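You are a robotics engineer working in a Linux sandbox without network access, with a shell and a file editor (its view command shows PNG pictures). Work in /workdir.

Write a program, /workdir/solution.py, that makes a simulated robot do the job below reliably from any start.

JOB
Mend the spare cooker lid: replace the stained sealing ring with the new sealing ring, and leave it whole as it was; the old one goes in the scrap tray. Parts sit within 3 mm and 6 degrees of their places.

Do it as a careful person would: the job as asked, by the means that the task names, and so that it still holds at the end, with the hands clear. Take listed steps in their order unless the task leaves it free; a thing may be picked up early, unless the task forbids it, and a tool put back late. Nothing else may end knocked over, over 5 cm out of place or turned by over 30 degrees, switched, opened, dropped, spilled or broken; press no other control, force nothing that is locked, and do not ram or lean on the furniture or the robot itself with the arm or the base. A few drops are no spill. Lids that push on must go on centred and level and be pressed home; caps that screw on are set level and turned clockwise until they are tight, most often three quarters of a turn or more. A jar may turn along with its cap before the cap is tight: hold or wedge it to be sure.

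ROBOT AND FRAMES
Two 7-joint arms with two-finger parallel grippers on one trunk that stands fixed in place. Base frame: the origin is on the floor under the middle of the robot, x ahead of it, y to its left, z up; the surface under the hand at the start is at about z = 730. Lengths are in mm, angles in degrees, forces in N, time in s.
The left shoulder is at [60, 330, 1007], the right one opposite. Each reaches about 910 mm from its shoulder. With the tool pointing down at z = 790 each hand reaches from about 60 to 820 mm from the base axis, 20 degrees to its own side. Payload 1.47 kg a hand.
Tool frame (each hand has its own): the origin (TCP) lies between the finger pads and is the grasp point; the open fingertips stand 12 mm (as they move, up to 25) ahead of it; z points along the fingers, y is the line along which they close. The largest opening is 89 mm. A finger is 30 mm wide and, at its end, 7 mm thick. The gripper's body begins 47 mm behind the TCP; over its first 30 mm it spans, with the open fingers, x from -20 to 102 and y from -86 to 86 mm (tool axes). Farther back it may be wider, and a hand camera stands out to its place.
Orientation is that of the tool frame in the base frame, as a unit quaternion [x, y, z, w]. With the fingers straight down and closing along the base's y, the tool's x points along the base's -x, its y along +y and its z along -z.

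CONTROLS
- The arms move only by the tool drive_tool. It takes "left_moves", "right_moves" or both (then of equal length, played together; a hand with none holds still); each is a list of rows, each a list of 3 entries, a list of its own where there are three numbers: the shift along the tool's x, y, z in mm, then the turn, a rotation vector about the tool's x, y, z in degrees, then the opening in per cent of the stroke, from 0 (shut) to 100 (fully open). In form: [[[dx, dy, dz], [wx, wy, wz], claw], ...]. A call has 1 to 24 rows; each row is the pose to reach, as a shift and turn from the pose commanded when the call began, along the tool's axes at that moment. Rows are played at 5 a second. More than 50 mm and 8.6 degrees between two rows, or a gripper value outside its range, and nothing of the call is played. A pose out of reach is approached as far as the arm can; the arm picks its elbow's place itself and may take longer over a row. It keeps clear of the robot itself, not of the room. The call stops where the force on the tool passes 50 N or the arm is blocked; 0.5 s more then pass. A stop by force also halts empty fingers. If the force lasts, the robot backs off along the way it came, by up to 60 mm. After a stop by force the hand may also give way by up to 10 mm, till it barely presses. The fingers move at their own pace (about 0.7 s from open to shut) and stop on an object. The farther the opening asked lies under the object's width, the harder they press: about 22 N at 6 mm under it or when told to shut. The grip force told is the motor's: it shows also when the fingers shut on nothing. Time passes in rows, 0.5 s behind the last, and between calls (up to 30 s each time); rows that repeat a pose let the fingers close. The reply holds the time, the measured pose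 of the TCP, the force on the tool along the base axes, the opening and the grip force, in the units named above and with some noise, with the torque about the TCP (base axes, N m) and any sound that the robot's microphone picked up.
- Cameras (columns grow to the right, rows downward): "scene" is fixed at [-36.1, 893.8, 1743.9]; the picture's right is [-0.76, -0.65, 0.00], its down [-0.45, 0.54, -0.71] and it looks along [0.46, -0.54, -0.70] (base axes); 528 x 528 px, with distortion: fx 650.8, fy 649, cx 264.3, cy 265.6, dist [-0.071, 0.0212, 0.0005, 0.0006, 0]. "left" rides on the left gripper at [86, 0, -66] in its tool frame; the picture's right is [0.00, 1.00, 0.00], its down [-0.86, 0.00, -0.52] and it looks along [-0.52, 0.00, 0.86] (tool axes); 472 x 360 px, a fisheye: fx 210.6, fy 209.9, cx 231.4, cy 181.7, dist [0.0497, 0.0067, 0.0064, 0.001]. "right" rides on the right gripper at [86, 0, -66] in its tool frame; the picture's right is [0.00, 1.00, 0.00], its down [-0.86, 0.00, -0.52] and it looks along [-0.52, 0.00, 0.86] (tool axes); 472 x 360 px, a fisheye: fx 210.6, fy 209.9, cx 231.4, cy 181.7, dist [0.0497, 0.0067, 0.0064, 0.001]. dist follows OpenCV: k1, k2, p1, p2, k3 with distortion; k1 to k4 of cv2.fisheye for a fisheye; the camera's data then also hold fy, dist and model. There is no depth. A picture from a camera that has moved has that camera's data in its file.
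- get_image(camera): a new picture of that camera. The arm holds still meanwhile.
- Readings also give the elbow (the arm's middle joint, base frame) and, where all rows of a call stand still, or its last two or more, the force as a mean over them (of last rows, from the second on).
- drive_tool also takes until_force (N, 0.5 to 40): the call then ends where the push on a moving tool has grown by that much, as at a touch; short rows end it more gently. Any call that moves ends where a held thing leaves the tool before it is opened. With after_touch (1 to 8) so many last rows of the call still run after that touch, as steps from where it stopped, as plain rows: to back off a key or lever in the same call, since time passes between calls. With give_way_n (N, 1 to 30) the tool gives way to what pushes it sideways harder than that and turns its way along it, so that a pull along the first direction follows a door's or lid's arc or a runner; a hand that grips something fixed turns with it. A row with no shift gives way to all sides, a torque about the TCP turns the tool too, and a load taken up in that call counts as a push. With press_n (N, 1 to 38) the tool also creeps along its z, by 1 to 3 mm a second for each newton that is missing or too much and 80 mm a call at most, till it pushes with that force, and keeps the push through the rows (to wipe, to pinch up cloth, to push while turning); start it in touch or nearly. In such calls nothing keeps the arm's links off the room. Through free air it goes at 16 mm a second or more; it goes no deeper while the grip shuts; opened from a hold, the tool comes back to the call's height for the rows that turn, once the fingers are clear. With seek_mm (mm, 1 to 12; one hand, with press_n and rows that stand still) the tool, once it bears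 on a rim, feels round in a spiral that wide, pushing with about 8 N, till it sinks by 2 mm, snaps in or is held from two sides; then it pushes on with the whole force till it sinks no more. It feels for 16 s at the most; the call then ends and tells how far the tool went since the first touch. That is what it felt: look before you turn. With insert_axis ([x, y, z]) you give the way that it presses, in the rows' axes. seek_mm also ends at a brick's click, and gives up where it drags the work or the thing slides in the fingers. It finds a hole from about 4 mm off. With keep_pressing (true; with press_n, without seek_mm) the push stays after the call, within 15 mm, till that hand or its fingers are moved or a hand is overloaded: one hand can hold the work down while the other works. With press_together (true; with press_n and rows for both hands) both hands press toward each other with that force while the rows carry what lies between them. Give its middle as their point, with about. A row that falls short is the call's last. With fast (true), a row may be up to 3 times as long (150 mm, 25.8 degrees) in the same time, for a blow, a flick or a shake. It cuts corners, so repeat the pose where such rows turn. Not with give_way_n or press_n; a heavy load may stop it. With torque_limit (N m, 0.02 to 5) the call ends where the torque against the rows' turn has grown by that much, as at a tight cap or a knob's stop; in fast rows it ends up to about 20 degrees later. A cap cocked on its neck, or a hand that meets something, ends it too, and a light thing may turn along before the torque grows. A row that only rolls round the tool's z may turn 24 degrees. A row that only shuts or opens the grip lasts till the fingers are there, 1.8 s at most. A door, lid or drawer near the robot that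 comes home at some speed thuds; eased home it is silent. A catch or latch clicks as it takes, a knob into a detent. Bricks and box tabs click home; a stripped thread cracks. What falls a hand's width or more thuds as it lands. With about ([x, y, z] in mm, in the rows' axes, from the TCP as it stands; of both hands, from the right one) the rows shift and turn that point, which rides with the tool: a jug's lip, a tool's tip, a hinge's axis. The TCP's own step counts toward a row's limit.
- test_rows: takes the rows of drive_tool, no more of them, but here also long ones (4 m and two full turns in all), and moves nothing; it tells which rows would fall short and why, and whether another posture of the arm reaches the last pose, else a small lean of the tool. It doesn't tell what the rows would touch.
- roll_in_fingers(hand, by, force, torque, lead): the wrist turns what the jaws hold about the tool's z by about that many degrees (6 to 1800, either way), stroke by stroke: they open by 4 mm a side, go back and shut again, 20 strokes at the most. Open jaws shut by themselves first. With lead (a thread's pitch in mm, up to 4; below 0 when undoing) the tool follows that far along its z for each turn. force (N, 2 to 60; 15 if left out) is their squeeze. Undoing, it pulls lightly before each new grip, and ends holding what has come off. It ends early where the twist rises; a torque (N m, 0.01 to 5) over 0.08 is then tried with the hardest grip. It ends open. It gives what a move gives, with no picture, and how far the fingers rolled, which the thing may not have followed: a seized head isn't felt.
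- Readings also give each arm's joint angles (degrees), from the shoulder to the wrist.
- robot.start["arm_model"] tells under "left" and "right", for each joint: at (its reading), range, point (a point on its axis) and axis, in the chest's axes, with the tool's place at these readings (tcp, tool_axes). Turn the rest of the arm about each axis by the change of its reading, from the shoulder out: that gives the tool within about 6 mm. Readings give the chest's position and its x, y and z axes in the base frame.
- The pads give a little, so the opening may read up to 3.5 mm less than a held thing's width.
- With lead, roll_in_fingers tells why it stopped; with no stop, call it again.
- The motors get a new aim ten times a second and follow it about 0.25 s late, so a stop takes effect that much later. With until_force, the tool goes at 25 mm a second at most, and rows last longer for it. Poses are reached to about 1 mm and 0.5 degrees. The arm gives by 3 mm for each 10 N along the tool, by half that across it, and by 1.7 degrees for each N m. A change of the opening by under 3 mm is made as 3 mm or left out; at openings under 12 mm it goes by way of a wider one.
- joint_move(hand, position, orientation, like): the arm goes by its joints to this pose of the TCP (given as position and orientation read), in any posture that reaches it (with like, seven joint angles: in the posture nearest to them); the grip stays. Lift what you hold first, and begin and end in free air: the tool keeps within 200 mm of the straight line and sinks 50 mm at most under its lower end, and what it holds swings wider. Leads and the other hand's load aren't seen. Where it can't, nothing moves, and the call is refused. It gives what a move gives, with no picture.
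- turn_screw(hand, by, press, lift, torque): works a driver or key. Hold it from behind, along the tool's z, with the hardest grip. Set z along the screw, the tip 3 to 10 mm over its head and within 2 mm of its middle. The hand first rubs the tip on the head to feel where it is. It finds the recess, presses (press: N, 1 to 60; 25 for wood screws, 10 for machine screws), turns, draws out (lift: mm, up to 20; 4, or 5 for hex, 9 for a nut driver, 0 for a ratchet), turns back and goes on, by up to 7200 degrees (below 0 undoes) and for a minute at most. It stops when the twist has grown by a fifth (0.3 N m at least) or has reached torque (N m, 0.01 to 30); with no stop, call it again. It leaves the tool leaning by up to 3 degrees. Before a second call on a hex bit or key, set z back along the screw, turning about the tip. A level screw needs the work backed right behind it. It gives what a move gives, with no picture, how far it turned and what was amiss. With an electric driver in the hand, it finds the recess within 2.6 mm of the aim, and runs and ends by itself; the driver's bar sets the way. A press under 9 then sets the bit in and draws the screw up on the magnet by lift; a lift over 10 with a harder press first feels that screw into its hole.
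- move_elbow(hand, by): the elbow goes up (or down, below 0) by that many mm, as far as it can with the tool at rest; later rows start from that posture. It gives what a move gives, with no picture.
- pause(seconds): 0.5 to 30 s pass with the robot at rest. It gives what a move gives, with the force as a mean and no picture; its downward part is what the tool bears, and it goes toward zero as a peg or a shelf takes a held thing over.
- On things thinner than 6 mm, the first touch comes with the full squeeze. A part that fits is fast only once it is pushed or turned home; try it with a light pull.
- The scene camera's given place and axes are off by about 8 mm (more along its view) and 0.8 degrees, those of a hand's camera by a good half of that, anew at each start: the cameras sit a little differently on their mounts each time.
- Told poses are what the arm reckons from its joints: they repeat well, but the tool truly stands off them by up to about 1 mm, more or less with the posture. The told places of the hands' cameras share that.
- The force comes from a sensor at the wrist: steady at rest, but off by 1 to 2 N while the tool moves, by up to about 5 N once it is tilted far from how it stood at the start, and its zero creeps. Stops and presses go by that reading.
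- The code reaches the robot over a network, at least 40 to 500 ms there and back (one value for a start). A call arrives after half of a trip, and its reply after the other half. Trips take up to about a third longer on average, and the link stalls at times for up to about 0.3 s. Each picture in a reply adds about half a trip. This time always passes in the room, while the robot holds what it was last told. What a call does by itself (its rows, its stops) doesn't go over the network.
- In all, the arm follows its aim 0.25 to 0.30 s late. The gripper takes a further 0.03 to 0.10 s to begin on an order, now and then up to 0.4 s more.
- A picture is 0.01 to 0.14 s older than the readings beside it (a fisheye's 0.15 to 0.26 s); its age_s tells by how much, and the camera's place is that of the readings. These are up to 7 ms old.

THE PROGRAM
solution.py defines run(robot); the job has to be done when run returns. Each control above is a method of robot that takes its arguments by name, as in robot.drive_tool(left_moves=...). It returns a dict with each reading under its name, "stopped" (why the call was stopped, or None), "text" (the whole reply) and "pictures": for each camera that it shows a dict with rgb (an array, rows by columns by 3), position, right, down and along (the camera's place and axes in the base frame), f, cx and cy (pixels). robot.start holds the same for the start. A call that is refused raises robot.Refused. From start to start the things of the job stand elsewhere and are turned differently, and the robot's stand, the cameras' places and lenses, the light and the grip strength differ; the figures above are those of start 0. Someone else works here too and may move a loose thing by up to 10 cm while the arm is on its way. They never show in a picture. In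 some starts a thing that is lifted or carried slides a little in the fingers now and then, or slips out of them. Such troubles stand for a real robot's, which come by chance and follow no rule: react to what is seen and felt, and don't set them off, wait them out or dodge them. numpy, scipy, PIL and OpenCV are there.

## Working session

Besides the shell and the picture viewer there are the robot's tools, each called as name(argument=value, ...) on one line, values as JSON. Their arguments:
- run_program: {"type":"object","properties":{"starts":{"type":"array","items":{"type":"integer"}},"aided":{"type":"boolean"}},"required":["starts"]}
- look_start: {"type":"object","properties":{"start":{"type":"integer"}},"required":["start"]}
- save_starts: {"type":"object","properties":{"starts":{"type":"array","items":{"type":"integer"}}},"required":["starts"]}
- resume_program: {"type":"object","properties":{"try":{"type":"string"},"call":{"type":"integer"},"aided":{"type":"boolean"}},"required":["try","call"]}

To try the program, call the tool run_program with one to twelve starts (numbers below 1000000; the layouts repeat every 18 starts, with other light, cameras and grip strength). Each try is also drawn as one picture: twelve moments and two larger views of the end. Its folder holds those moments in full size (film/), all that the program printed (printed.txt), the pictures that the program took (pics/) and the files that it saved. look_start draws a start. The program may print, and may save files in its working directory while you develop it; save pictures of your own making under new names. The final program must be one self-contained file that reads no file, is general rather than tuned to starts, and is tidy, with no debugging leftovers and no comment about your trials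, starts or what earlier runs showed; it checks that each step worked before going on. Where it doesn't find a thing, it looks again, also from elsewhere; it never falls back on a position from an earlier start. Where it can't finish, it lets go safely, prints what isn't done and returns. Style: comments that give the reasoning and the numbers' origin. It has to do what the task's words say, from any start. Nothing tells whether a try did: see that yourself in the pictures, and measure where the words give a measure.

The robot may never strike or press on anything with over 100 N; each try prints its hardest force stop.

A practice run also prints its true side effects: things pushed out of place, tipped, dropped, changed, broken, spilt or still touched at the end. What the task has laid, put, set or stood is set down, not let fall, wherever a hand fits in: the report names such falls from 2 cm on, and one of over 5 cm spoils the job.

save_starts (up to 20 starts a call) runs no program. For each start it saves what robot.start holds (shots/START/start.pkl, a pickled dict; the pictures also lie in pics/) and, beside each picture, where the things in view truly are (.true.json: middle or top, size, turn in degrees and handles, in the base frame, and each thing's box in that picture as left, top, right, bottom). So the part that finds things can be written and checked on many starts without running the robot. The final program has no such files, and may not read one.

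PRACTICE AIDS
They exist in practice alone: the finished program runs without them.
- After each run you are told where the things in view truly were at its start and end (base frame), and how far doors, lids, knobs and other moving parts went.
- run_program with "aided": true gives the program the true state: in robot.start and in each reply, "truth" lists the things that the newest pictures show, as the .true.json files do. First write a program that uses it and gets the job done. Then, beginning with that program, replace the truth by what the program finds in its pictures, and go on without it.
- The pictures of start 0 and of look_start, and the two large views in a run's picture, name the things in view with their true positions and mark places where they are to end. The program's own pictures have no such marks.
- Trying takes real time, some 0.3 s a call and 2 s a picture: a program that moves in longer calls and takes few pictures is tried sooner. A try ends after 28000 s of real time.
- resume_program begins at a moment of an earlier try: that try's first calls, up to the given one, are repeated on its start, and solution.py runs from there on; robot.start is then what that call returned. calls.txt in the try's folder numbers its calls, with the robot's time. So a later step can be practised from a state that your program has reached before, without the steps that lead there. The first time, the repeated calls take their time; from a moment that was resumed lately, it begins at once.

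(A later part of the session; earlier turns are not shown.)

```bash
cd /workdir; cat src/a_vision.py
```

```text
"""Mend the spare cooker lid: swap its stained sealing ring for the new one.

The lid lies inside up. Its ring is held down by the liner plate, and the plate by three caps that click onto
pins. So the caps and the plate are parked on the table, the stained ring goes to the scrap tray, and the new
ring, the plate and the caps go on in the order that the card behind the lid shows.

Everything is found with the hand cameras, by fitting the outline of a part to the edges in a picture. A part is
looked at just before it is gripped, in the hand just before it is set, and after it has been let go. Whenever
that look, the grip or the force disagrees with the plan, the part is searched for and the step begins anew.

Lengths are in mm, angles in degrees, forces in N. A pose is a 4 x 4 matrix in the base frame.
"""
import contextlib
import copy
import itertools
import math

import cv2
import numpy as np
from scipy.spatial.transform import Rotation

# ---------------------------------------------------------------------------------------------------------------
# The parts. Sizes are measured with the hand cameras and the fingertips. Each part's own origin is the middle of
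# its underside; that of the lid lies on the table, under its centre pin.
# ---------------------------------------------------------------------------------------------------------------
TITLES = {'lid': 'lid', 'tray': 'scrap tray', 'old': 'stained ring', 'new': 'new ring', 'plate': 'liner plate',
          'black': 'retaining cap', 'vent': 'vent shield', 'orange': 'float valve cap'}
CAPS = {'orange': (8, 16), 'vent': (15, 19), 'black': (13, 20)}  # radius, height
BORE = {'orange': 3.5, 'vent': 7, 'black': 5}  # radius of the hole in a cap's underside
RINGS = ('old', 'new')
VENT, FLOAT = (0, 56), (40, -40)  # where the vent pipe and the float pin stand in the lid
SEATS = {'old': (0, 0, 58), 'new': (0, 0, 58), 'plate': (0, 0, 74),
         'black': (0, 0, 93), 'vent': (*VENT, 77), 'orange': (*FLOAT, 77)}
PIN = {'old': 8, 'new': 8, 'plate': 32, 'black': 13, 'vent': 13, 'orange': 10}  # height of its guide over a seat
WIDTH = {'old': 12, 'new': 12, 'plate': 34, 'black': 26, 'vent': 30, 'orange': 16}  # where the fingers take it
COLOUR = {'lid': 'metal', 'tray': 'red', 'old': 'brown', 'new': 'blue', 'plate': 'metal',
          'black': 'black', 'vent': 'metal', 'orange': 'orange'}
# Bodies as hollow cylinders: inner radius, outer radius, bottom, top, x, y. The tray's are square.
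SOLIDS = {'lid': [(0, 120, 0, 58, 0, 0), (113, 120, 58, 65, 0, 0), (83, 86, 58, 66, 0, 0),
                  (0, 11, 58, 74, 0, 0), (0, 4, 74, 106, 0, 0), (0, 9, 58, 74, *VENT), (0, 6, 74, 90, *VENT),
                  (0, 6, 58, 74, *FLOAT), (0, 3, 74, 87, *FLOAT)],
          'tray': [(0, 114, 0, 4, 0, 0), (110, 114, 4, 20, 0, 0)],
          'plate': [(0, 94, 0, 3, 0, 0), (0, 17, 3, 19, 0, 0)],
          **{name: [(88, 100, 0, 16, 0, 0)] for name in RINGS},
          **{name: [(0, r, 0, h, 0, 0)] for name, (r, h) in CAPS.items()}}
TABLE_Z = 730.0  # the task's "about"; a touch of the lid gives the true height
STROKE = 88.8    # the opening that 100 per cent gives

UP = np.array([0.0, 0.0, 1.0])


class Mishap(Exception):
    """A step did not go as planned; it can be tried again."""


class GiveUp(Exception):
    """The job can't be finished."""


# ---------------------------------------------------------------------------------------------------------------
# Geometry
# ---------------------------------------------------------------------------------------------------------------
def unit(v):
    return v / (np.linalg.norm(v, axis=-1, keepdims=True) + 1e-12)


def wrap(angle):
    return (angle + 180) % 360 - 180


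def turn(vector):
    """Rotation matrix of a rotation vector."""
    return cv2.Rodrigues(np.radians(np.asarray(vector, float)))[0]


def rotvec(matrix):
    return Rotation.from_matrix(matrix).as_rotvec(degrees=True)


def pose(position=(0, 0, 0), axes=np.eye(3)):
    T = np.eye(4)
    T[:3, :3], T[:3, 3] = axes, position
    return T


def inv(T):
    return np.linalg.inv(T)


def apply(T, points):
    """Points moved by a pose, or by each of a stack of poses."""
    shift = T[..., None, :3, 3] if T.ndim > 2 else T[:3, 3]
    return np.asarray(points, float) @ np.swapaxes(T[..., :3, :3], -1, -2) + shift


def nudged(T, step):
    """T shifted by step[:3] and turned about its own origin by step[3:6], both in the base axes."""
    return pose(T[:3, 3] + step[:3], turn(step[3:6]) @ T[:3, :3])


def raised(T, by):
    return pose(by * UP) @ T


def spun(T, angle):
    """T turned about its own z."""
    return T @ pose(axes=turn(angle * UP))


def apart(A, B):
    return float(np.linalg.norm(A[:3, 3] - B[:3, 3]))


def azimuth(v):
    return math.degrees(math.atan2(v[1], v[0]))


def tilt(T):
    return math.degrees(math.acos(np.clip(T[2, 2], -1, 1)))


def on_side(T):
    return 45 < tilt(T) < 135


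def levelled(T, z):
    """T stood upright at height z."""
    swing = unit(np.cross(T[:3, 2], UP)) * tilt(T)
    return pose([*T[:2, 3], z], turn(swing) @ T[:3, :3])


def circle(count):
    a = (np.arange(count) + 0.5) * 2 * np.pi / count
    return np.stack([np.cos(a), np.sin(a), 0 * a], -1)


def box(xs, ys, zs):
    return np.array([[x, y, z] for x in xs for y in ys for z in zs], float)


def fingertip(opening):
    """How far the fingertips stand ahead of the TCP (felt on the table); the linkage swings them forward."""
    return float(np.interp(opening, [0, 20, 40, 60, 89], [24.8, 25.8, 24.5, 21.5, 12.8]))


def middle(name, T):
    return apply(T, SOLIDS[name][0][3] / 2 * UP)


def lumps(name):
    """The part as convex heaps of points, in its own frame."""
    if name == 'tray':
        return [box((-114, 0, 114), (-114, 0, 114), (0, 20))]
    rim, heaps = circle(36), []
    for inner, outer, low, high, x, y in SOLIDS[name]:
        radii = np.linspace(inner, outer, 2 + (outer - inner) // 14)  # close enough not to miss a pin
        points = np.stack([r * rim + [x, y, z] for r in radii for z in (low, high)], 1)
        pieces = [points[[i - 1, i]] for i in range(36)] if name in RINGS else [points]
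        heaps += [piece.reshape(-1, 3) for piece in pieces]
    return heaps


# ---------------------------------------------------------------------------------------------------------------
# Pictures
# ---------------------------------------------------------------------------------------------------------------
# Hues as (log R/G, log G/B) less the table's, and how far they spread. Taking the table's off removes the
# camera's colour cast, and ratios don't change with the light or in a shadow.
HUES = {'table': (0.0, 0.0, 0.12), 'metal': (-0.17, -0.31, 0.17), 'orange': (0.47, 0.40, 0.28),
        'red': (0.68, -0.22, 0.30)}
WOOD = (0.15, 0.29)  # the table's own hue under a neutral light


def ramp(value, zero, one):
    return np.clip((value - zero) / (one - zero), 0, 1)


class View:
    """A picture of a hand camera, with the pose that it was taken from."""

    def __init__(self, picture, tool, mount, opening):
        self.lens, self.tool, self.camera = picture, tool, tool @ mount
        rgb = picture['rgb'].astype(np.float32)
        self.root = np.sqrt(cv2.GaussianBlur(rgb, (0, 0), 0.6) + 8)  # the root evens out the grain
        soft = np.log(cv2.GaussianBlur(rgb, (0, 0), 0.8) + 3)
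        self.light = np.exp(soft.mean(-1))
        self.clear = self.past_fingers(opening)
        hue = np.stack([soft[..., 0] - soft[..., 1], soft[..., 1] - soft[..., 2]], -1)
        seen = hue[(self.clear > 0) & (self.light > 40) & (rgb.max(-1) < 245)]
        wood = np.float32(WOOD)
        for width in (0.14, 0.1, 0.07, 0.07):  # close in on the commonest hue near it
            near = seen[np.linalg.norm(seen - wood, axis=1) < width]
            if len(near) > 500:
                wood = np.median(near, 0)
        self.hue, self.maps = hue - wood, {}

    @property
    def eye(self):
        return self.camera[:3, 3]

    def project(self, points):
        """Pixels of points, by OpenCV's fisheye model."""
        q = (points - self.eye) @ self.camera[:3, :3]
        r = np.hypot(q[..., 0], q[..., 1]) + 1e-9
        a = np.minimum(np.arctan2(r, q[..., 2]), 1.6)
        lens, k, a2 = self.lens, self.lens['dist'], a * a
        scale = a * (1 + a2 * (k[0] + a2 * (k[1] + a2 * (k[2] + a2 * k[3])))) / r
        return q[..., :2] * scale[..., None] * [lens['f'], lens['fy']] + [lens['cx'], lens['cy']]

    def blot(self, mask, points):
        cv2.fillConvexPoly(mask, cv2.convexHull(np.round(self.project(points)).astype(np.int32)), 0)

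    def past_fingers(self, opening):
        """Mask of the pixels that show the room: inside the image circle, past the housing and the fingers."""
        mask = np.zeros(self.light.shape, np.float32)
        cv2.circle(mask, (int(self.lens['cx']), int(self.lens['cy'])), int(1.17 * self.lens['f']), 1, -1)
        mask[:3], mask[-48:], mask[:, :3], mask[:, -3:] = 0, 0, 0, 0
        half, tip = opening / 2, fingertip(opening)
        pad = np.vstack([box((-16, 16), (half - 0.5, half + 8), [tip + 1]),
                         box((-16, 16), (half - 0.5, half + 15), [tip - 40])])
        link = np.vstack([box((-16, 16), (half + 2, half + 22), [tip - 36]),
                          box((-16, 16), (half + 2, half / 2 + 58), [-52])])
        for side in (-1, 1):
            for piece in (pad, link):
                self.blot(mask, apply(self.tool, piece * [1, side, 1]))
        return mask

    def without(self, things):
        """The view with these things (name: pose) masked out, as they hide what is behind them."""
        view, free = copy.copy(self), np.ones_like(self.clear)
        for name, T in things.items():
            for heap in lumps(name):
                self.blot(free, apply(T, heap))
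        view.clear = self.clear * cv2.erode(free, np.ones((5, 5), np.uint8))
        return view

    def in_tool(self):
        """The view in the tool's frame, for a thing in the hand."""
        view = copy.copy(self)
        view.tool, view.camera = pose(), inv(self.tool) @ self.camera
        return view

    def like(self, colour):
        """How well each pixel fits a colour, from 0 to 1."""
        if colour not in self.maps:
            if colour in HUES:
                *hue, width = HUES[colour]
                value = ramp(np.linalg.norm(self.hue - np.float32(hue), axis=-1) / width, 1.33, 0.67)
            elif colour == 'blue':  # by the lack of red alone, which holds where the picture is overexposed
                value = ramp(self.hue[..., 0], -0.26, -0.36)
            elif colour == 'ruby':  # the float pin, from its dark side to its highlight
                value = ramp(self.hue[..., 0], 0.05, 0.3)
            elif colour == 'black':  # its top is a dark grey; its wall takes the table's hue, at under half the light
                light = self.against(self.clear)
                value = np.maximum(self.like('metal') * ramp(light, 0.95, 0.72), ramp(light, 0.6, 0.45))
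            elif colour == 'brown':  # the stained ring has nearly the table's hue, but is darker
                value = ramp(np.linalg.norm(self.hue - np.float32([0.08, 0.03]), axis=-1), 0.27, 0.17)
                value *= 0.4 + 0.6 * ramp(self.against(self.like('table') * self.clear), 0.95, 0.75)
            else:
                value = np.ones_like(self.light)
            self.maps[colour] = value.astype(np.float32)
        return self.maps[colour]

    def against(self, weight):
        """Each pixel's brightness against a weighted mean of its surroundings."""
        small = [cv2.resize(m, None, fx=0.125, fy=0.125, interpolation=cv2.INTER_AREA)
                 for m in (weight * self.light, weight)]
        total, count = (cv2.GaussianBlur(m, (0, 0), 5) for m in small)
        overall = (total.sum() + 1) / (count.sum() + 0.01)
        return self.light / cv2.resize((total + 0.01 * overall) / (count + 0.01), self.light.shape[::-1])

    @staticmethod
    def sample(image, pixels):
        flat = pixels.reshape(-1, 2).astype(np.float32)
        rows = np.resize(flat, (len(flat) // 512 + 1, 512, 2))  # remap wants a map of picture size
        values = cv2.remap(image, rows, None, cv2.INTER_LINEAR).reshape(-1, *image.shape[2:])
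        return values[:len(flat)].reshape(pixels.shape[:-1] + image.shape[2:])

    def match(self, T, curve, reach):
        """For each visible point of a curve, the best edge within reach (pixels) across it.

        Returns the points, the normals and the edges' places in the picture, and the trust in each edge."""
        points, along, outward, cue = curve
        here, ahead, beside = self.project(apply(T, [points, points + 0.1 * along, points + 0.1 * outward]))
        normal = unit((ahead - here)[:, ::-1] * [1, -1])
        normal *= np.sign(((beside - here) * normal).sum(1))[:, None]
        visible = self.sample(self.clear, here[:, None] + normal[:, None] * [[-1.5], [1.5]]).min(1) > 0.99
        points, here, normal = points[visible], here[visible], normal[visible]
        steps = np.arange(-reach - 2, reach + 2.1, 0.5)
        line = here[:, None] + steps[:, None] * normal[:, None]
        colour = self.sample(self.root, line)
        if cue == 'groove':  # a dark line: darker than both its sides
            grey = colour.sum(-1)
            left, right = grey[:, :-6], grey[:, 6:]
            strength = np.minimum(left, right) / 4 + (left + right) / 8 - grey[:, 3:-3] / 2
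            suits = np.ones_like(strength)
        else:  # a step, the better for having the part's colour inside and another outside
            strength = np.linalg.norm(colour[:, 4:-2] - colour[:, 2:-4], axis=-1)
            alike = self.sample(self.like(cue), line)
            suits = (0.15 + 0.85 * alike[:, :-6]) * (1 - 0.7 * alike[:, 6:] * (cue != 'any'))
        inner, offsets = strength[:, 1:-1], steps[4:-4]
        peak = (inner >= strength[:, :-2]) & (inner > strength[:, 2:]) & (inner > 0.22)  # over the grain
        merit = peak * np.minimum(inner, 2) * suits[:, 1:-1] / (1 + (offsets / reach) ** 2)
        merit *= self.sample(self.clear, line[:, 4:-4]) > 0.99
        rows, best = np.arange(len(points)), merit.argmax(1)
        a, b, c = (strength[rows, best + i] for i in range(3))
        offset = offsets[best] + np.clip(0.25 * (c - a) / (np.abs(2 * b - a - c) + 1e-6), -0.25, 0.25)
        return points, normal, here + normal * offset[:, None], np.minimum(merit[rows, best] / 0.4, 1)


# ---------------------------------------------------------------------------------------------------------------
# Outlines, and fitting them. A curve is: points, their tangents, their outward directions, and a cue (the colour
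# inside it). An outline is a function that gives a part's curves as seen from an eye, all in the part's frame.
# ---------------------------------------------------------------------------------------------------------------
def hoop(r, z, count, cue, centre=(0, 0)):
    radial = circle(count)
    return r * radial + [*centre, z], np.cross(UP, radial), radial, cue


def silhouette(eye, profile, count, cue, sides=0, corners=None):
    """The contour of a turned body with a convex profile of (radius, height) corners."""
    profile, radial, pieces = np.array(profile, float), circle(count), []
    normals = unit((np.roll(profile, -1, 0) - profile)[:, ::-1] * [1, -1])
    for i, (r, z) in enumerate(profile):  # a corner is on the contour where just one of its faces looks at the eye
        if r > 0 and (corners is None or i in corners):
            points = r * radial + z * UP
            a, b = (n[0] * radial + n[1] * UP for n in (normals[i - 1], normals[i]))
            on = ((eye - points) * a).sum(1) * ((eye - points) * b).sum(1) < 0
            pieces.append((points[on], np.cross(UP, radial)[on], (a + b)[on]))
    r, distance = profile[:, 0].max(), math.hypot(*eye[:2])
    if sides and distance > 2.5 * r:  # the two straight flanks
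        z = np.linspace(*profile[profile[:, 0] == r, 1], sides + 2)[1:-1, None]
        for sign in (-1, 1):
            a = math.atan2(eye[1], eye[0]) + sign * math.acos(r / distance)
            out = np.tile([math.cos(a), math.sin(a), 0], (sides, 1))
            pieces.append((r * out + z * UP, np.tile(UP, (sides, 1)), out))
    return (*map(np.vstack, zip(*pieces)), cue)


def plate_holes(eye):
    return [hoop(7.1, 3, 24, 'any', VENT), hoop(4.3, 3, 16, 'any', FLOAT)]


def outline(name):
    def cap(eye):
        r, h = CAPS[name]
        # The wall shows 0.2 inside the width that the fingers feel, and the top is rounded off.
        profile = [(0, 0), (r - 0.2, 0), (r - 0.2, h - 2), (r - 0.8, h - 0.6), (r - 2.2, h), (0, h)]
        curves = [silhouette(eye, profile, 40, 'any' if name == 'vent' else COLOUR[name], sides=5)]
        if name == 'vent' and not 0 < eye[2] < h:  # it mirrors what is around it; the rim of an end shows better
            points, along, out, _ = hoop(r - 1.7, h, 40, 'any') if eye[2] > 0 else hoop(r - 0.3, 0, 40, 'any')
            near = ((eye - points) * out).sum(1) > 0
            curves.append((points[near], along[near], out[near], 'any'))
        return curves

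    def ring(eye):
        return [silhouette(eye, [(88, 0), (100, 0), (100, 16), (88, 16)], 120, COLOUR[name]),
                hoop(94, 16, 120, 'groove')]

    def plate(eye):
        return [silhouette(eye, [(0, 0), (94.2, 0), (94.2, 3), (0, 3)], 120, 'metal'), hoop(5, 19, 16, 'any')]

    def tray(eye):
        pieces, t = [], np.linspace(-95, 95, 25)[:, None]
        for out in ([1, 0, 0], [0, 1, 0], [-1, 0, 0], [0, -1, 0]):
            along, z = np.cross(UP, out), 1 if eye @ out > 113.5 else 19
            pieces.append((113.5 * np.array(out) + t * along + z * UP, along + 0 * t, out + 0 * t))
        return [(*map(np.vstack, zip(*pieces)), 'red')]

    def lid(eye):
        points, along, out, cue = hoop(120.2, 65, 160, 'metal')
        top = ((eye - points) * out).sum(1) < 15  # elsewhere the outer wall shows below the rim
        return [(points[top], along[top], out[top], cue)]

    return cap if name in CAPS else ring if name in RINGS else {'plate': plate, 'tray': tray, 'lid': lid}[name]


def float_ball(eye):
    """The red ball that tops the float pin, in the lid's frame; its lower side merges with the stem."""
    centre = np.array([*FLOAT, 84.0])
    sight = unit(centre - eye)
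    across = unit(np.cross(sight, UP + [0, 1e-3, 0]))
    out = circle(20)[:, :2] @ [across, np.cross(across, sight)]
    out = out[out[:, 2] > -0.25]
    return [(centre + 3.1 * out, np.cross(sight, out), out, 'ruby')]


def vent_bore(eye):
    return [hoop(2, 90, 14, 'any', VENT)]


PIN_MARKS = {'orange': float_ball, 'vent': vent_bore}


def whole_plate(eye):
    return outline('plate')(eye) + plate_holes(eye)


def ring_top(name):
    """A ring in the lid: the wall and the rim hide its lower edges."""
    return lambda eye: [hoop(94, 16, 120, 'groove'),
                        silhouette(eye, [(88, 0), (100, 0), (100, 16), (88, 16)], 120, COLOUR[name], corners=(2, 3))]


def placed(shape, at):
    """An outline moved to a place in another part's frame."""
    return lambda eye: [(points + at, *rest) for points, *rest in shape(eye - np.array(at))]


def joined(*shapes):
    return lambda eye: [curve for shape in shapes for curve in shape(eye)]


def edges(views, shape, T, reach):
    return [[np.concatenate(column) for column in
             zip(*(view.match(T, curve, reach) for curve in shape(apply(inv(T), view.eye))))] for view in views]


def misses(views, found, T):
    """How far the outline at T lies off the edges found for it, in pixels."""
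    return np.concatenate([((view.project(apply(T, points)) - edge) * normal).sum(1)
                           for view, (points, normal, edge, _) in zip(views, found)])


def share(views, shape, T, least=0.12):
    """The share of the visible outline that has an edge within 0.9 pixels.

    Where less than the least part of the outline is in view, the rest of that part counts as not found."""
    found = edges(views, shape, T, 1.5)
    trust = np.concatenate([f[3] for f in found])
    whole = sum(len(curve[0]) for view in views for curve in shape(apply(inv(T), view.eye)))
    return float(np.sum(trust * (np.abs(misses(views, found, T)) < 0.9)) / max(len(trust), least * whole, 8))


def fit(views, shape, T, spread, reach=6, remount=False):
    """The pose near T at which an outline lies on the edges in the views.

    spread tells how far T may be off (shifts, then turns; 0 holds it). Edges are sought within a reach that
    shrinks from round to round, and those that disagree with the rest lose their weight. With remount, the
    views' camera is moved on its mount as well; the task gives about 4 mm and 0.5 degrees for that."""
    spread = np.array([*spread, *([4, 4, 4, 0.6, 0.6, 0.6] if remount else [])], float)
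    free, x = np.flatnonzero(spread), np.zeros(len(spread))
    cameras = [view.camera for view in views]

    def state(x):
        if remount:
            for view, camera in zip(views, cameras):
                view.camera = camera @ nudged(pose(), x[6:])
        return nudged(T, x)

    for reach in [r for r in (24, 16, 12, 9, 6, 4, 3, 2, 1.5, 1.5) if r <= reach]:
        found = edges(views, shape, state(x), reach)
        trust = np.concatenate([f[3] for f in found])
        miss = misses(views, found, state(x))
        slopes = np.stack([misses(views, found, state(x + 0.01 * np.eye(len(x))[i])) - miss for i in free], 1) * 100
        step = np.zeros(len(free))
        for scale in (1.0, 0.7, 0.5, 0.4):
            weight = trust / (1 + ((miss + slopes @ step) / (scale * reach)) ** 2) ** 2
            step = -np.linalg.solve(slopes.T @ (slopes * weight[:, None]) + np.diag(spread[free] ** -2),
                                    slopes.T @ (weight * miss) + x[free] / spread[free] ** 2)
        x[free] += step
    return state(x)


def best_spin(views, shape, T, angles):
    """T turned about its axis by whichever of the angles puts most of the outline on edges."""
    return max((spun(T, angle) for angle in angles), key=lambda S: share(views, shape, S))


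def best_fit(views, shape, starts, spread, reaches, least=0.12):
    """The best of the fits from several starts, and its share."""
    fits = [fit(views, shape, T, spread, reach) for T in starts for reach in reaches]
    return max(((T, share(views, shape, T, least)) for T in fits), key=lambda found: found[1])


def hollowness(views, name, T):
    """How much darker the middle of a cap's underside is than the rest of it, in the views that face it."""
    darker = []
    for view in views:
        if unit(view.eye - T[:3, 3]) @ T[:3, 2] < -0.4:
            bore, face = (view.sample(view.light, view.project(apply(T, r * circle(12))))
                          for r in (0.5 * BORE[name], (BORE[name] + CAPS[name][0]) / 2))
            darker.append(1 - (np.median(bore) + 1) / (np.median(face) + 1))
    return np.mean(darker) if darker else 0.0
```

```bash
cd /workdir; cat src/b_arm.py src/c_bench.py
```

```text
# ---------------------------------------------------------------------------------------------------------------
# The arms
# ---------------------------------------------------------------------------------------------------------------
FLIP = np.diag([1.0, -1.0, -1.0])  # fingers down, the camera's side toward +x


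def aimed(heading, lean=0.0):
    """Tool axes with the camera's side toward heading; lean tips the fingers toward that side."""
    return turn(heading * UP) @ turn([0, -lean, 0]) @ FLIP


def backed(T, by):
    return T @ pose([0, 0, -by])


def leans_far(T):
    return T[..., 2, 2] > -math.cos(math.radians(50))


def hand_points(opening):
    """Points on the fingers (thicker behind the tip), the body and the wrist, in the tool's frame."""
    half, tip, xs = opening / 2, fingertip(opening), np.linspace(-15, 15, 5)
    finger = np.vstack([box(xs, (half, half + 7), tip - np.array([0, 6, 12])),
                        box(xs, (half, half + 12), tip - np.array([18, 27])),
                        box(xs[::2], (half, half + 22), tip - np.array([37, 50]))])
    body = np.vstack([box(np.linspace(-20, 102, 7), np.linspace(-86, 86, 9), [-47]),
                      box((-45, 0, 45), (-60, 0, 60), (-100, -160)), box((-70, 0, 70), (-65, 0, 65), [-247])])
    return np.vstack([finger, finger * [1, -1, 1], body])


class Arm:
    def __init__(self, robot, side):
        self.robot, self.side, self.reading = robot, side, robot.start
        self.sign = 1 if side == 'left' else -1
        self.shoulder = np.array(robot.start['chest position'], float) + [60, 330 * self.sign, 0]
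        self.aim, self.opening = self.tool, STROKE
        picture = robot.start['pictures'][side]
        left, _, right = np.linalg.svd(np.array([picture['right'], picture['down'], picture['along']], float).T)
        self.mount = inv(self.tool) @ pose(picture['position'], left @ right)  # the camera in the tool's frame
        self.first_view = View(picture, self.tool, self.mount, self.width)
        # Out of the other arm's way: on its own side, and higher than the other's wrist ever gets.
        self.rest = pose(self.shoulder + [290, 0, 210], aimed(-15 * self.sign))

    @property
    def tool(self):
        quaternion = self.reading[self.side + '_orientation']
        return pose(self.reading[self.side + '_position'], Rotation.from_quat(quaternion).as_matrix())

    @property
    def width(self):
        return self.reading[self.side + '_gripper_width']

    @property
    def force(self):
        return np.array(self.reading[self.side + '_wrist_force'], float)

    def leeway(self, goal):
        """How much farther aside the elbow may go on the way to a goal: 100 past the shoulder, or as the hand does."""
        hand = min(self.sign * T[1, 3] for T in (self.tool, goal))
        return max(self.sign * self.shoulder[1] + 100, hand - 10) - self.sign * self.reading[self.side + '_elbow'][1]

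    def bearing(self, T):
        return np.degrees(np.arctan2(T[..., 1, 3] - self.shoulder[1], T[..., 0, 3] - self.shoulder[0]))

    def twist(self, T):
        """How far the camera's side is turned from straight out: about the last joint's angle."""
        return wrap(np.degrees(np.arctan2(T[..., 0, 1], -T[..., 1, 1])) - self.bearing(T))

    def stretch(self, T):
        """Distance from shoulder to wrist; by the arm model that is 247 behind the TCP and 76 aside, 649 at most."""
        wrist = T[..., :3, 3] - 247 * T[..., :3, 2] - self.shoulder
        along = (wrist * T[..., :3, 2]).sum(-1)
        return np.hypot(np.sqrt((wrist * wrist).sum(-1) - along ** 2) - 76, along)

    def strain(self, T):
        """Cost of tool poses. Far out, close in or twisted far, the elbow swings aside, where a wall may stand."""
        stretch, twist = self.stretch(T), np.abs(self.twist(T))
        wrist = T[..., :2, 3] - 247 * T[..., :2, 2]
        own, other = (np.linalg.norm(wrist - self.shoulder[:2] * [1, side], axis=-1) for side in (1, -1))
        out = np.minimum(own, other - 70)  # the wrist must also keep off the other arm
        cost = (twist / 100) ** 2 + 4 * ramp(stretch, 600, 630) ** 2 + 4 * ramp(out, 320, 180) ** 2
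        # Leaning far out would line the hand up with the forearm, where the wrist locks. Leaning sideways swings
        # the elbow the other way, so the fingers must point to the arm's own side.
        awkward = leans_far(T) & (self.sign * self.twist(T) < 65)
        return np.where((stretch > 630) | (twist > 120) | (out < 170) | awkward, np.inf, cost)

    def reachable(self, T, point, limit):
        """T leant outward about a point, as far as it takes to bring the stretch under the limit."""
        across = turn(self.bearing(pose(point)) * UP) @ [0, -1, 0]
        leant = [pose(point, turn(lean * across)) @ pose(-point) @ T for lean in range(0, 46, 2)]
        return next((S for S in leant if self.stretch(S) < limit), leant[-1])

    def line(self, start, end, step):
        """Poses from start to end, step apart at most.

        The way curves round the shoulder, since a wrist that passes near it flings the elbow about, and the hand
        turns the way that keeps its twist small."""
        ends = []
        for T in (start, end):
            radius, heading = np.linalg.norm(T[:2, 3] - self.shoulder[:2]), self.bearing(T) + self.twist(T)
            lean = rotvec(turn(-heading * UP) @ T[:3, :3] @ FLIP)
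            ends.append(np.array([radius, T[2, 3], self.bearing(T), heading, *lean]))
        change = ends[1] - ends[0]
        length = math.hypot(*change[:2], math.radians(change[2]) * max(ends[0][0], ends[1][0]))
        degrees = abs(change[3]) + np.linalg.norm(change[4:])
        count = max(1, math.ceil(length / step), math.ceil(degrees / min(7.5, step / 4 + 1)))
        return [pose([*self.shoulder[:2], z] + turn(bearing * UP)[:, 0] * r, turn(heading * UP) @ turn(lean) @ FLIP)
                for r, z, bearing, heading, *lean in np.linspace(*ends, count + 1)[1:]]

    def call(self, control, **arguments):
        try:
            self.reading = getattr(self.robot, control)(**arguments)
        except self.robot.Refused as refusal:
            raise Mishap(f'refused: {refusal}') from refusal
        return self.reading['stopped']

    def play(self, poses, **options):
        """Drive through poses. Returns why the robot stopped short, or None."""
        for i in range(0, len(poses), 24):
            batch = poses[i:i + 24]
            steps = [inv(self.aim) @ T for T in batch]
            rows = [[s[:3, 3].tolist(), rotvec(s[:3, :3]).tolist(), 100 * self.opening / STROKE] for s in steps]
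            stopped = self.call('drive_tool', **{self.side + '_moves': rows}, **options)
            off = np.r_[self.tool[:3, 3] - batch[-1][:3, 3], rotvec(self.tool[:3, :3] @ batch[-1][:3, :3].T)]
            astray = np.abs(off).max()
            if astray > 5 and not stopped and 'out of reach' in self.reading['text']:
                stopped = 'the arm fell short'
            # Rows count from the pose last commanded; a part of the reading keeps that reckoning from drifting.
            self.aim = self.tool if stopped or astray > 2 else nudged(batch[-1], 0.3 * off)
            if stopped:
                return stopped
        return None

    def go(self, *goals, step=20.0):
        """Move through free air, and come to rest.

        The arm swings its elbow as it likes, by up to 0.3 of a row's length, and doesn't mind the walls. So no
        more rows are played at a time than the leeway allows, and an elbow that nears its bound is lifted back."""
        poses = []
        for goal in goals:
            poses += self.line(poses[-1] if poses else self.aim, goal, step)
        while poses:
            if self.leeway(goals[-1]) < 0.75 * step:
                self.call('move_elbow', hand=self.side, by=150)
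                self.aim = self.tool
            before = self.leeway(goals[-1])
            count = max(2, int(before / (0.3 * step)))
            batch, poses = poses[:count], poses[count:]
            stopped = self.play(batch if poses else batch + batch[-1:])
            if stopped or np.linalg.norm(self.force) > 9:  # the reading is off by 5 at most
                raise Mishap(stopped or 'the hand met something')
            if self.leeway(goals[-1]) < min(0, before) - 10:
                raise Mishap('the elbow swings out too far')

    def feel(self, goal, force, step):
        """Move until the push has grown by force. True at a touch. A stop takes 0.25 s: short steps are gentle."""
        rows = self.line(self.aim, goal, step)
        return self.play(rows + rows[-1:], until_force=force) is not None

    def push(self, force):
        """Press down on what is touched. The arm yields by 0.7 mm a newton, and by 0.29 of that outward."""
        inward = unit((self.shoulder - self.aim[:3, 3]) * [1, 1, 0])
        self.feel(pose(25 * (0.29 * inward - UP)) @ self.aim, force, 1.15)

    def seek(self):
        """Feel round for a hole, with less force than it takes to shift the lid."""
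        self.play([self.aim] * 2, press_n=7, seek_mm=4, insert_axis=(-self.aim[2, :3]).tolist())

    def jaws(self, opening):
        self.opening = min(opening, STROKE)
        self.play([self.aim] * 2)

    def look(self):
        return View(self.robot.get_image(camera=self.side)['pictures'][self.side], self.tool, self.mount, self.width)

    def unwind(self):
        """Go to rest by the joints, so that the elbow is up and the last joint in the middle of its range."""
        try:
            self.call('joint_move', hand=self.side, position=self.rest[:3, 3].tolist(),
                      orientation=Rotation.from_matrix(self.rest[:3, :3]).as_quat().tolist(),
                      like=[0, -28, 0, 101, 0, 107, -14])  # by the arm model, the posture with the elbow on top
            self.aim = self.tool
        except Mishap:
            self.go(self.rest)


# ---------------------------------------------------------------------------------------------------------------
# What is known about the table and the things on it
# ---------------------------------------------------------------------------------------------------------------
def ground(cell):
    """A grid over all that the arms can reach, as points at height 0."""
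    x, y = np.meshgrid(np.arange(120.0, 1000, cell), np.arange(-720.0, 720, cell), indexing='ij')
    return np.stack([x, y, 0 * x], -1)


CELL = 5.0
GROUND = ground(CELL)


def lookup(chart, points):
    cells = np.round((points[..., :2] - GROUND[0, 0, :2]) / CELL).astype(int)
    return chart[np.clip(cells[..., 0], 0, chart.shape[0] - 1), np.clip(cells[..., 1], 0, chart.shape[1] - 1)]


def room_in(mask):
    """Each cell's distance to the nearest cell outside the mask."""
    return cv2.distanceTransform(mask.astype(np.uint8), cv2.DIST_L2, 5) * CELL


class Bench:
    def __init__(self):
        self.table = TABLE_Z
        self.loose = {}      # name: pose, of the lid and of all that is not on it
        self.seated = {'old', 'plate', 'black', 'vent', 'orange'}
        self.blocked = []    # pose and radius of places where a part, in being parked, met something
        # Each cell's distance to the table's edge or a foreign thing. Till that is mapped, the bound is the task's
        # reach of 820: past it stand the card and a table with lids of its own.
        self.room = 835 - np.linalg.norm(GROUND, axis=-1)
        self.headroom = np.full(GROUND.shape[:2], 999.0)  # and to what may be tall: the card, a wall, the next table

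    def seat(self, name):
        return self.loose['lid'] @ pose(SEATS[name])

    def remove(self, name):
        self.seated.discard(name)
        self.loose.pop(name, None)

    def things(self, but=()):
        known = {**self.loose, **{name: self.seat(name) for name in self.seated if 'lid' in self.loose}}
        return {name: T for name, T in known.items() if name not in but}

    def lid_outline(self):
        """The rim gives the lid's middle; the caps, or else their bare pins, give its turn as well."""
        shapes = [outline('lid'), placed(outline('orange'), SEATS['orange']) if 'orange' in self.seated else float_ball]
        if 'black' in self.seated:
            shapes.append(placed(outline('black'), SEATS['black']))
        if 'vent' not in self.seated:
            shapes.append(vent_bore)
        return joined(*shapes)

    def distance(self, points, but=()):
        """From each point to the nearest known body; below 0 inside one."""
        nearest = points[..., 2] - self.table
        for name, T in self.things(but).items():
            p = apply(inv(T), points)
            for inner, outer, low, high, x, y in SOLIDS[name]:
                r = np.abs(p[..., :2]).max(-1) if name == 'tray' else np.hypot(p[..., 0] - x, p[..., 1] - y)
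                side = np.maximum(inner - r, r - outer) if inner else r - outer
                over = np.maximum(low - p[..., 2], p[..., 2] - high)
                outside = np.hypot(np.maximum(side, 0), np.maximum(over, 0))
                nearest = np.minimum(nearest, outside + np.minimum(np.maximum(side, over), 0))
        return nearest

    def footprints(self, but=()):
        mask = np.zeros(GROUND.shape[:2], np.uint8)
        for name, T in self.things(but).items():
            cells = (apply(T, np.vstack(lumps(name)))[:, :2] - GROUND[0, 0, :2]) / CELL
            cv2.fillConvexPoly(mask, cv2.convexHull(np.round(cells[:, ::-1]).astype(np.int32)), 1)
        return mask > 0

    def chart(self, views):
        """Map the table: the views vote on each cell, as far as the known things don't hide it."""
        points, bare, other = GROUND + self.table * UP, 0, 0
        for view in views:
            view = view.without(self.things())
            pixels = view.project(points)
            steep = unit(view.eye - points)[..., 2]
            weight = view.sample(view.clear, pixels) * steep ** 2 * (steep > 0.35)
            wood = view.sample(view.like('table'), pixels)
            bare, other = bare + weight * wood, other + weight * (1 - wood)
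        speck = np.ones((3, 3), np.uint8)
        top = cv2.morphologyEx(((bare > other) | self.footprints()).astype(np.uint8), cv2.MORPH_OPEN, speck)
        labels = cv2.connectedComponents(top)[1]
        cells = np.argwhere(labels == lookup(labels, self.loose['lid'][:3, 3]))
        hull = cv2.fillConvexPoly(np.zeros_like(top), cv2.convexHull(cells[:, ::-1].astype(np.int32)), 1) > 0
        # Right beside the known things the votes are mixed by their rims and by the lid's stand.
        foreign = (other > bare) & (room_in(~self.footprints()) > 25)
        foreign = cv2.morphologyEx(foreign.astype(np.uint8), cv2.MORPH_OPEN, speck) > 0
        self.room = room_in(hull & ~foreign)
        gap = np.maximum.accumulate(hull[::-1])[::-1] & (GROUND[..., 0] < GROUND[hull][:, 0].min() + 40)
        self.headroom = room_in((self.room > 0) | gap)  # between the robot and the table nothing stands

    def parking_costs(self, name, taken=()):
        """For each cell: a part is best near the lid, clear of the rest, and well off the edge, as caps can roll."""
        radius = SOLIDS[name][0][1]
        edge, beside = self.room - radius, room_in(~self.footprints(but=[name])) - radius
        for T, other in (*taken, *self.blocked):
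            beside = np.minimum(beside, np.linalg.norm(GROUND[..., :2] - T[:2, 3], axis=-1) - other - radius)
        way = np.linalg.norm(GROUND[..., :2] - self.loose['lid'][:2, 3], axis=-1)
        # The hand's body stands out by 102 and must pass beside the lid; a finger needs 25 beside a cap.
        wanted = (110, 55, 205) if name in CAPS else (40, 30, 0)
        cost = way / 100 + 2 * ramp(edge, wanted[0], 0) ** 2 + 6 * ramp(beside, wanted[1], 0) ** 2
        cost += ramp(np.linalg.norm(GROUND, axis=-1), 600, 720)  # moved by 100, it should still be within reach
        return np.where((edge > 8) & (beside > 8) & (way > wanted[2]), cost, np.inf)

    def free_spot(self, name, arm, taken=()):
        """The best place to park a part, turned like the lid."""
        tools = np.tile(pose(axes=FLIP), (*GROUND.shape[:2], 1, 1))
        tools[..., :3, 3] = GROUND + (self.table + 30) * UP
        cost = self.parking_costs(name, taken) + arm.strain(tools) - (arm.twist(tools) / 100) ** 2
        if not np.isfinite(cost.min()):
            raise GiveUp(f'there is no room on the table for the {TITLES[name]}')
        return pose(GROUND.reshape(-1, 3)[cost.argmin()] + self.table * UP, self.loose['lid'][:3, :3])

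    def blobs(self, name, view, level):
        """Places on a level over the table where the view has the thing's colour in its form, the best first."""
        cell, (_, radius, _, top, _, _) = (2.5 if name in CAPS else 6.0), SOLIDS[name][0]
        points = ground(cell) + (self.table + level) * UP
        pixels = view.project(points + (top / 2 if name in CAPS else top) * UP)
        seen = (view.sample(view.clear, pixels) * (unit(view.eye - points)[..., 2] > 0.45)).astype(np.float32)
        alike = view.sample(view.like(COLOUR[name]), pixels) * seen
        span = np.arange(-int((radius + 32) / cell), int((radius + 32) / cell) + 1) * cell
        r = np.hypot(*np.meshgrid(span, span))
        if name in CAPS:
            inside, around = r < 0.8 * radius, (r > radius + 9) & (r < radius + 16)
        elif name in RINGS:
            inside, around = np.abs(r - 94) < 7, np.abs(np.abs(r - 94) - 22) < 7
        else:
            inside, around = r < radius - 4, (r > radius + 10) & (r < radius + 30)
        own, own_seen, rest, rest_seen = (cv2.filter2D(image, -1, (kernel / kernel.sum()).astype(np.float32))
                                          for kernel in (inside, around) for image in (alike, seen))
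        score = (own / (own_seen + 0.1) - rest / (rest_seen + 0.01)) * (lookup(self.room, points) > 15)
        found = []
        while len(found) < (4 if name in CAPS else 2) and score.max() > 0.15:
            found.append(points.reshape(-1, 3)[score.argmax()])
            score[np.linalg.norm(points - found[-1], axis=-1) < max(16, radius / 2)] = 0
        return found

    def guesses(self, name, view):
        """Places where a thing may stand, going by its colour; a big part may also lie on or against the lid."""
        if name not in SEATS:
            return self.blobs(name, view, 0)
        if name in CAPS:
            found = self.blobs(name, view.without(self.things(but=['tray'])), 0)
        else:
            found = [guess for level in (0, 35, 70) for guess in self.blobs(name, view, level)]
        return found + [self.seat(name)[:3, 3]]
```

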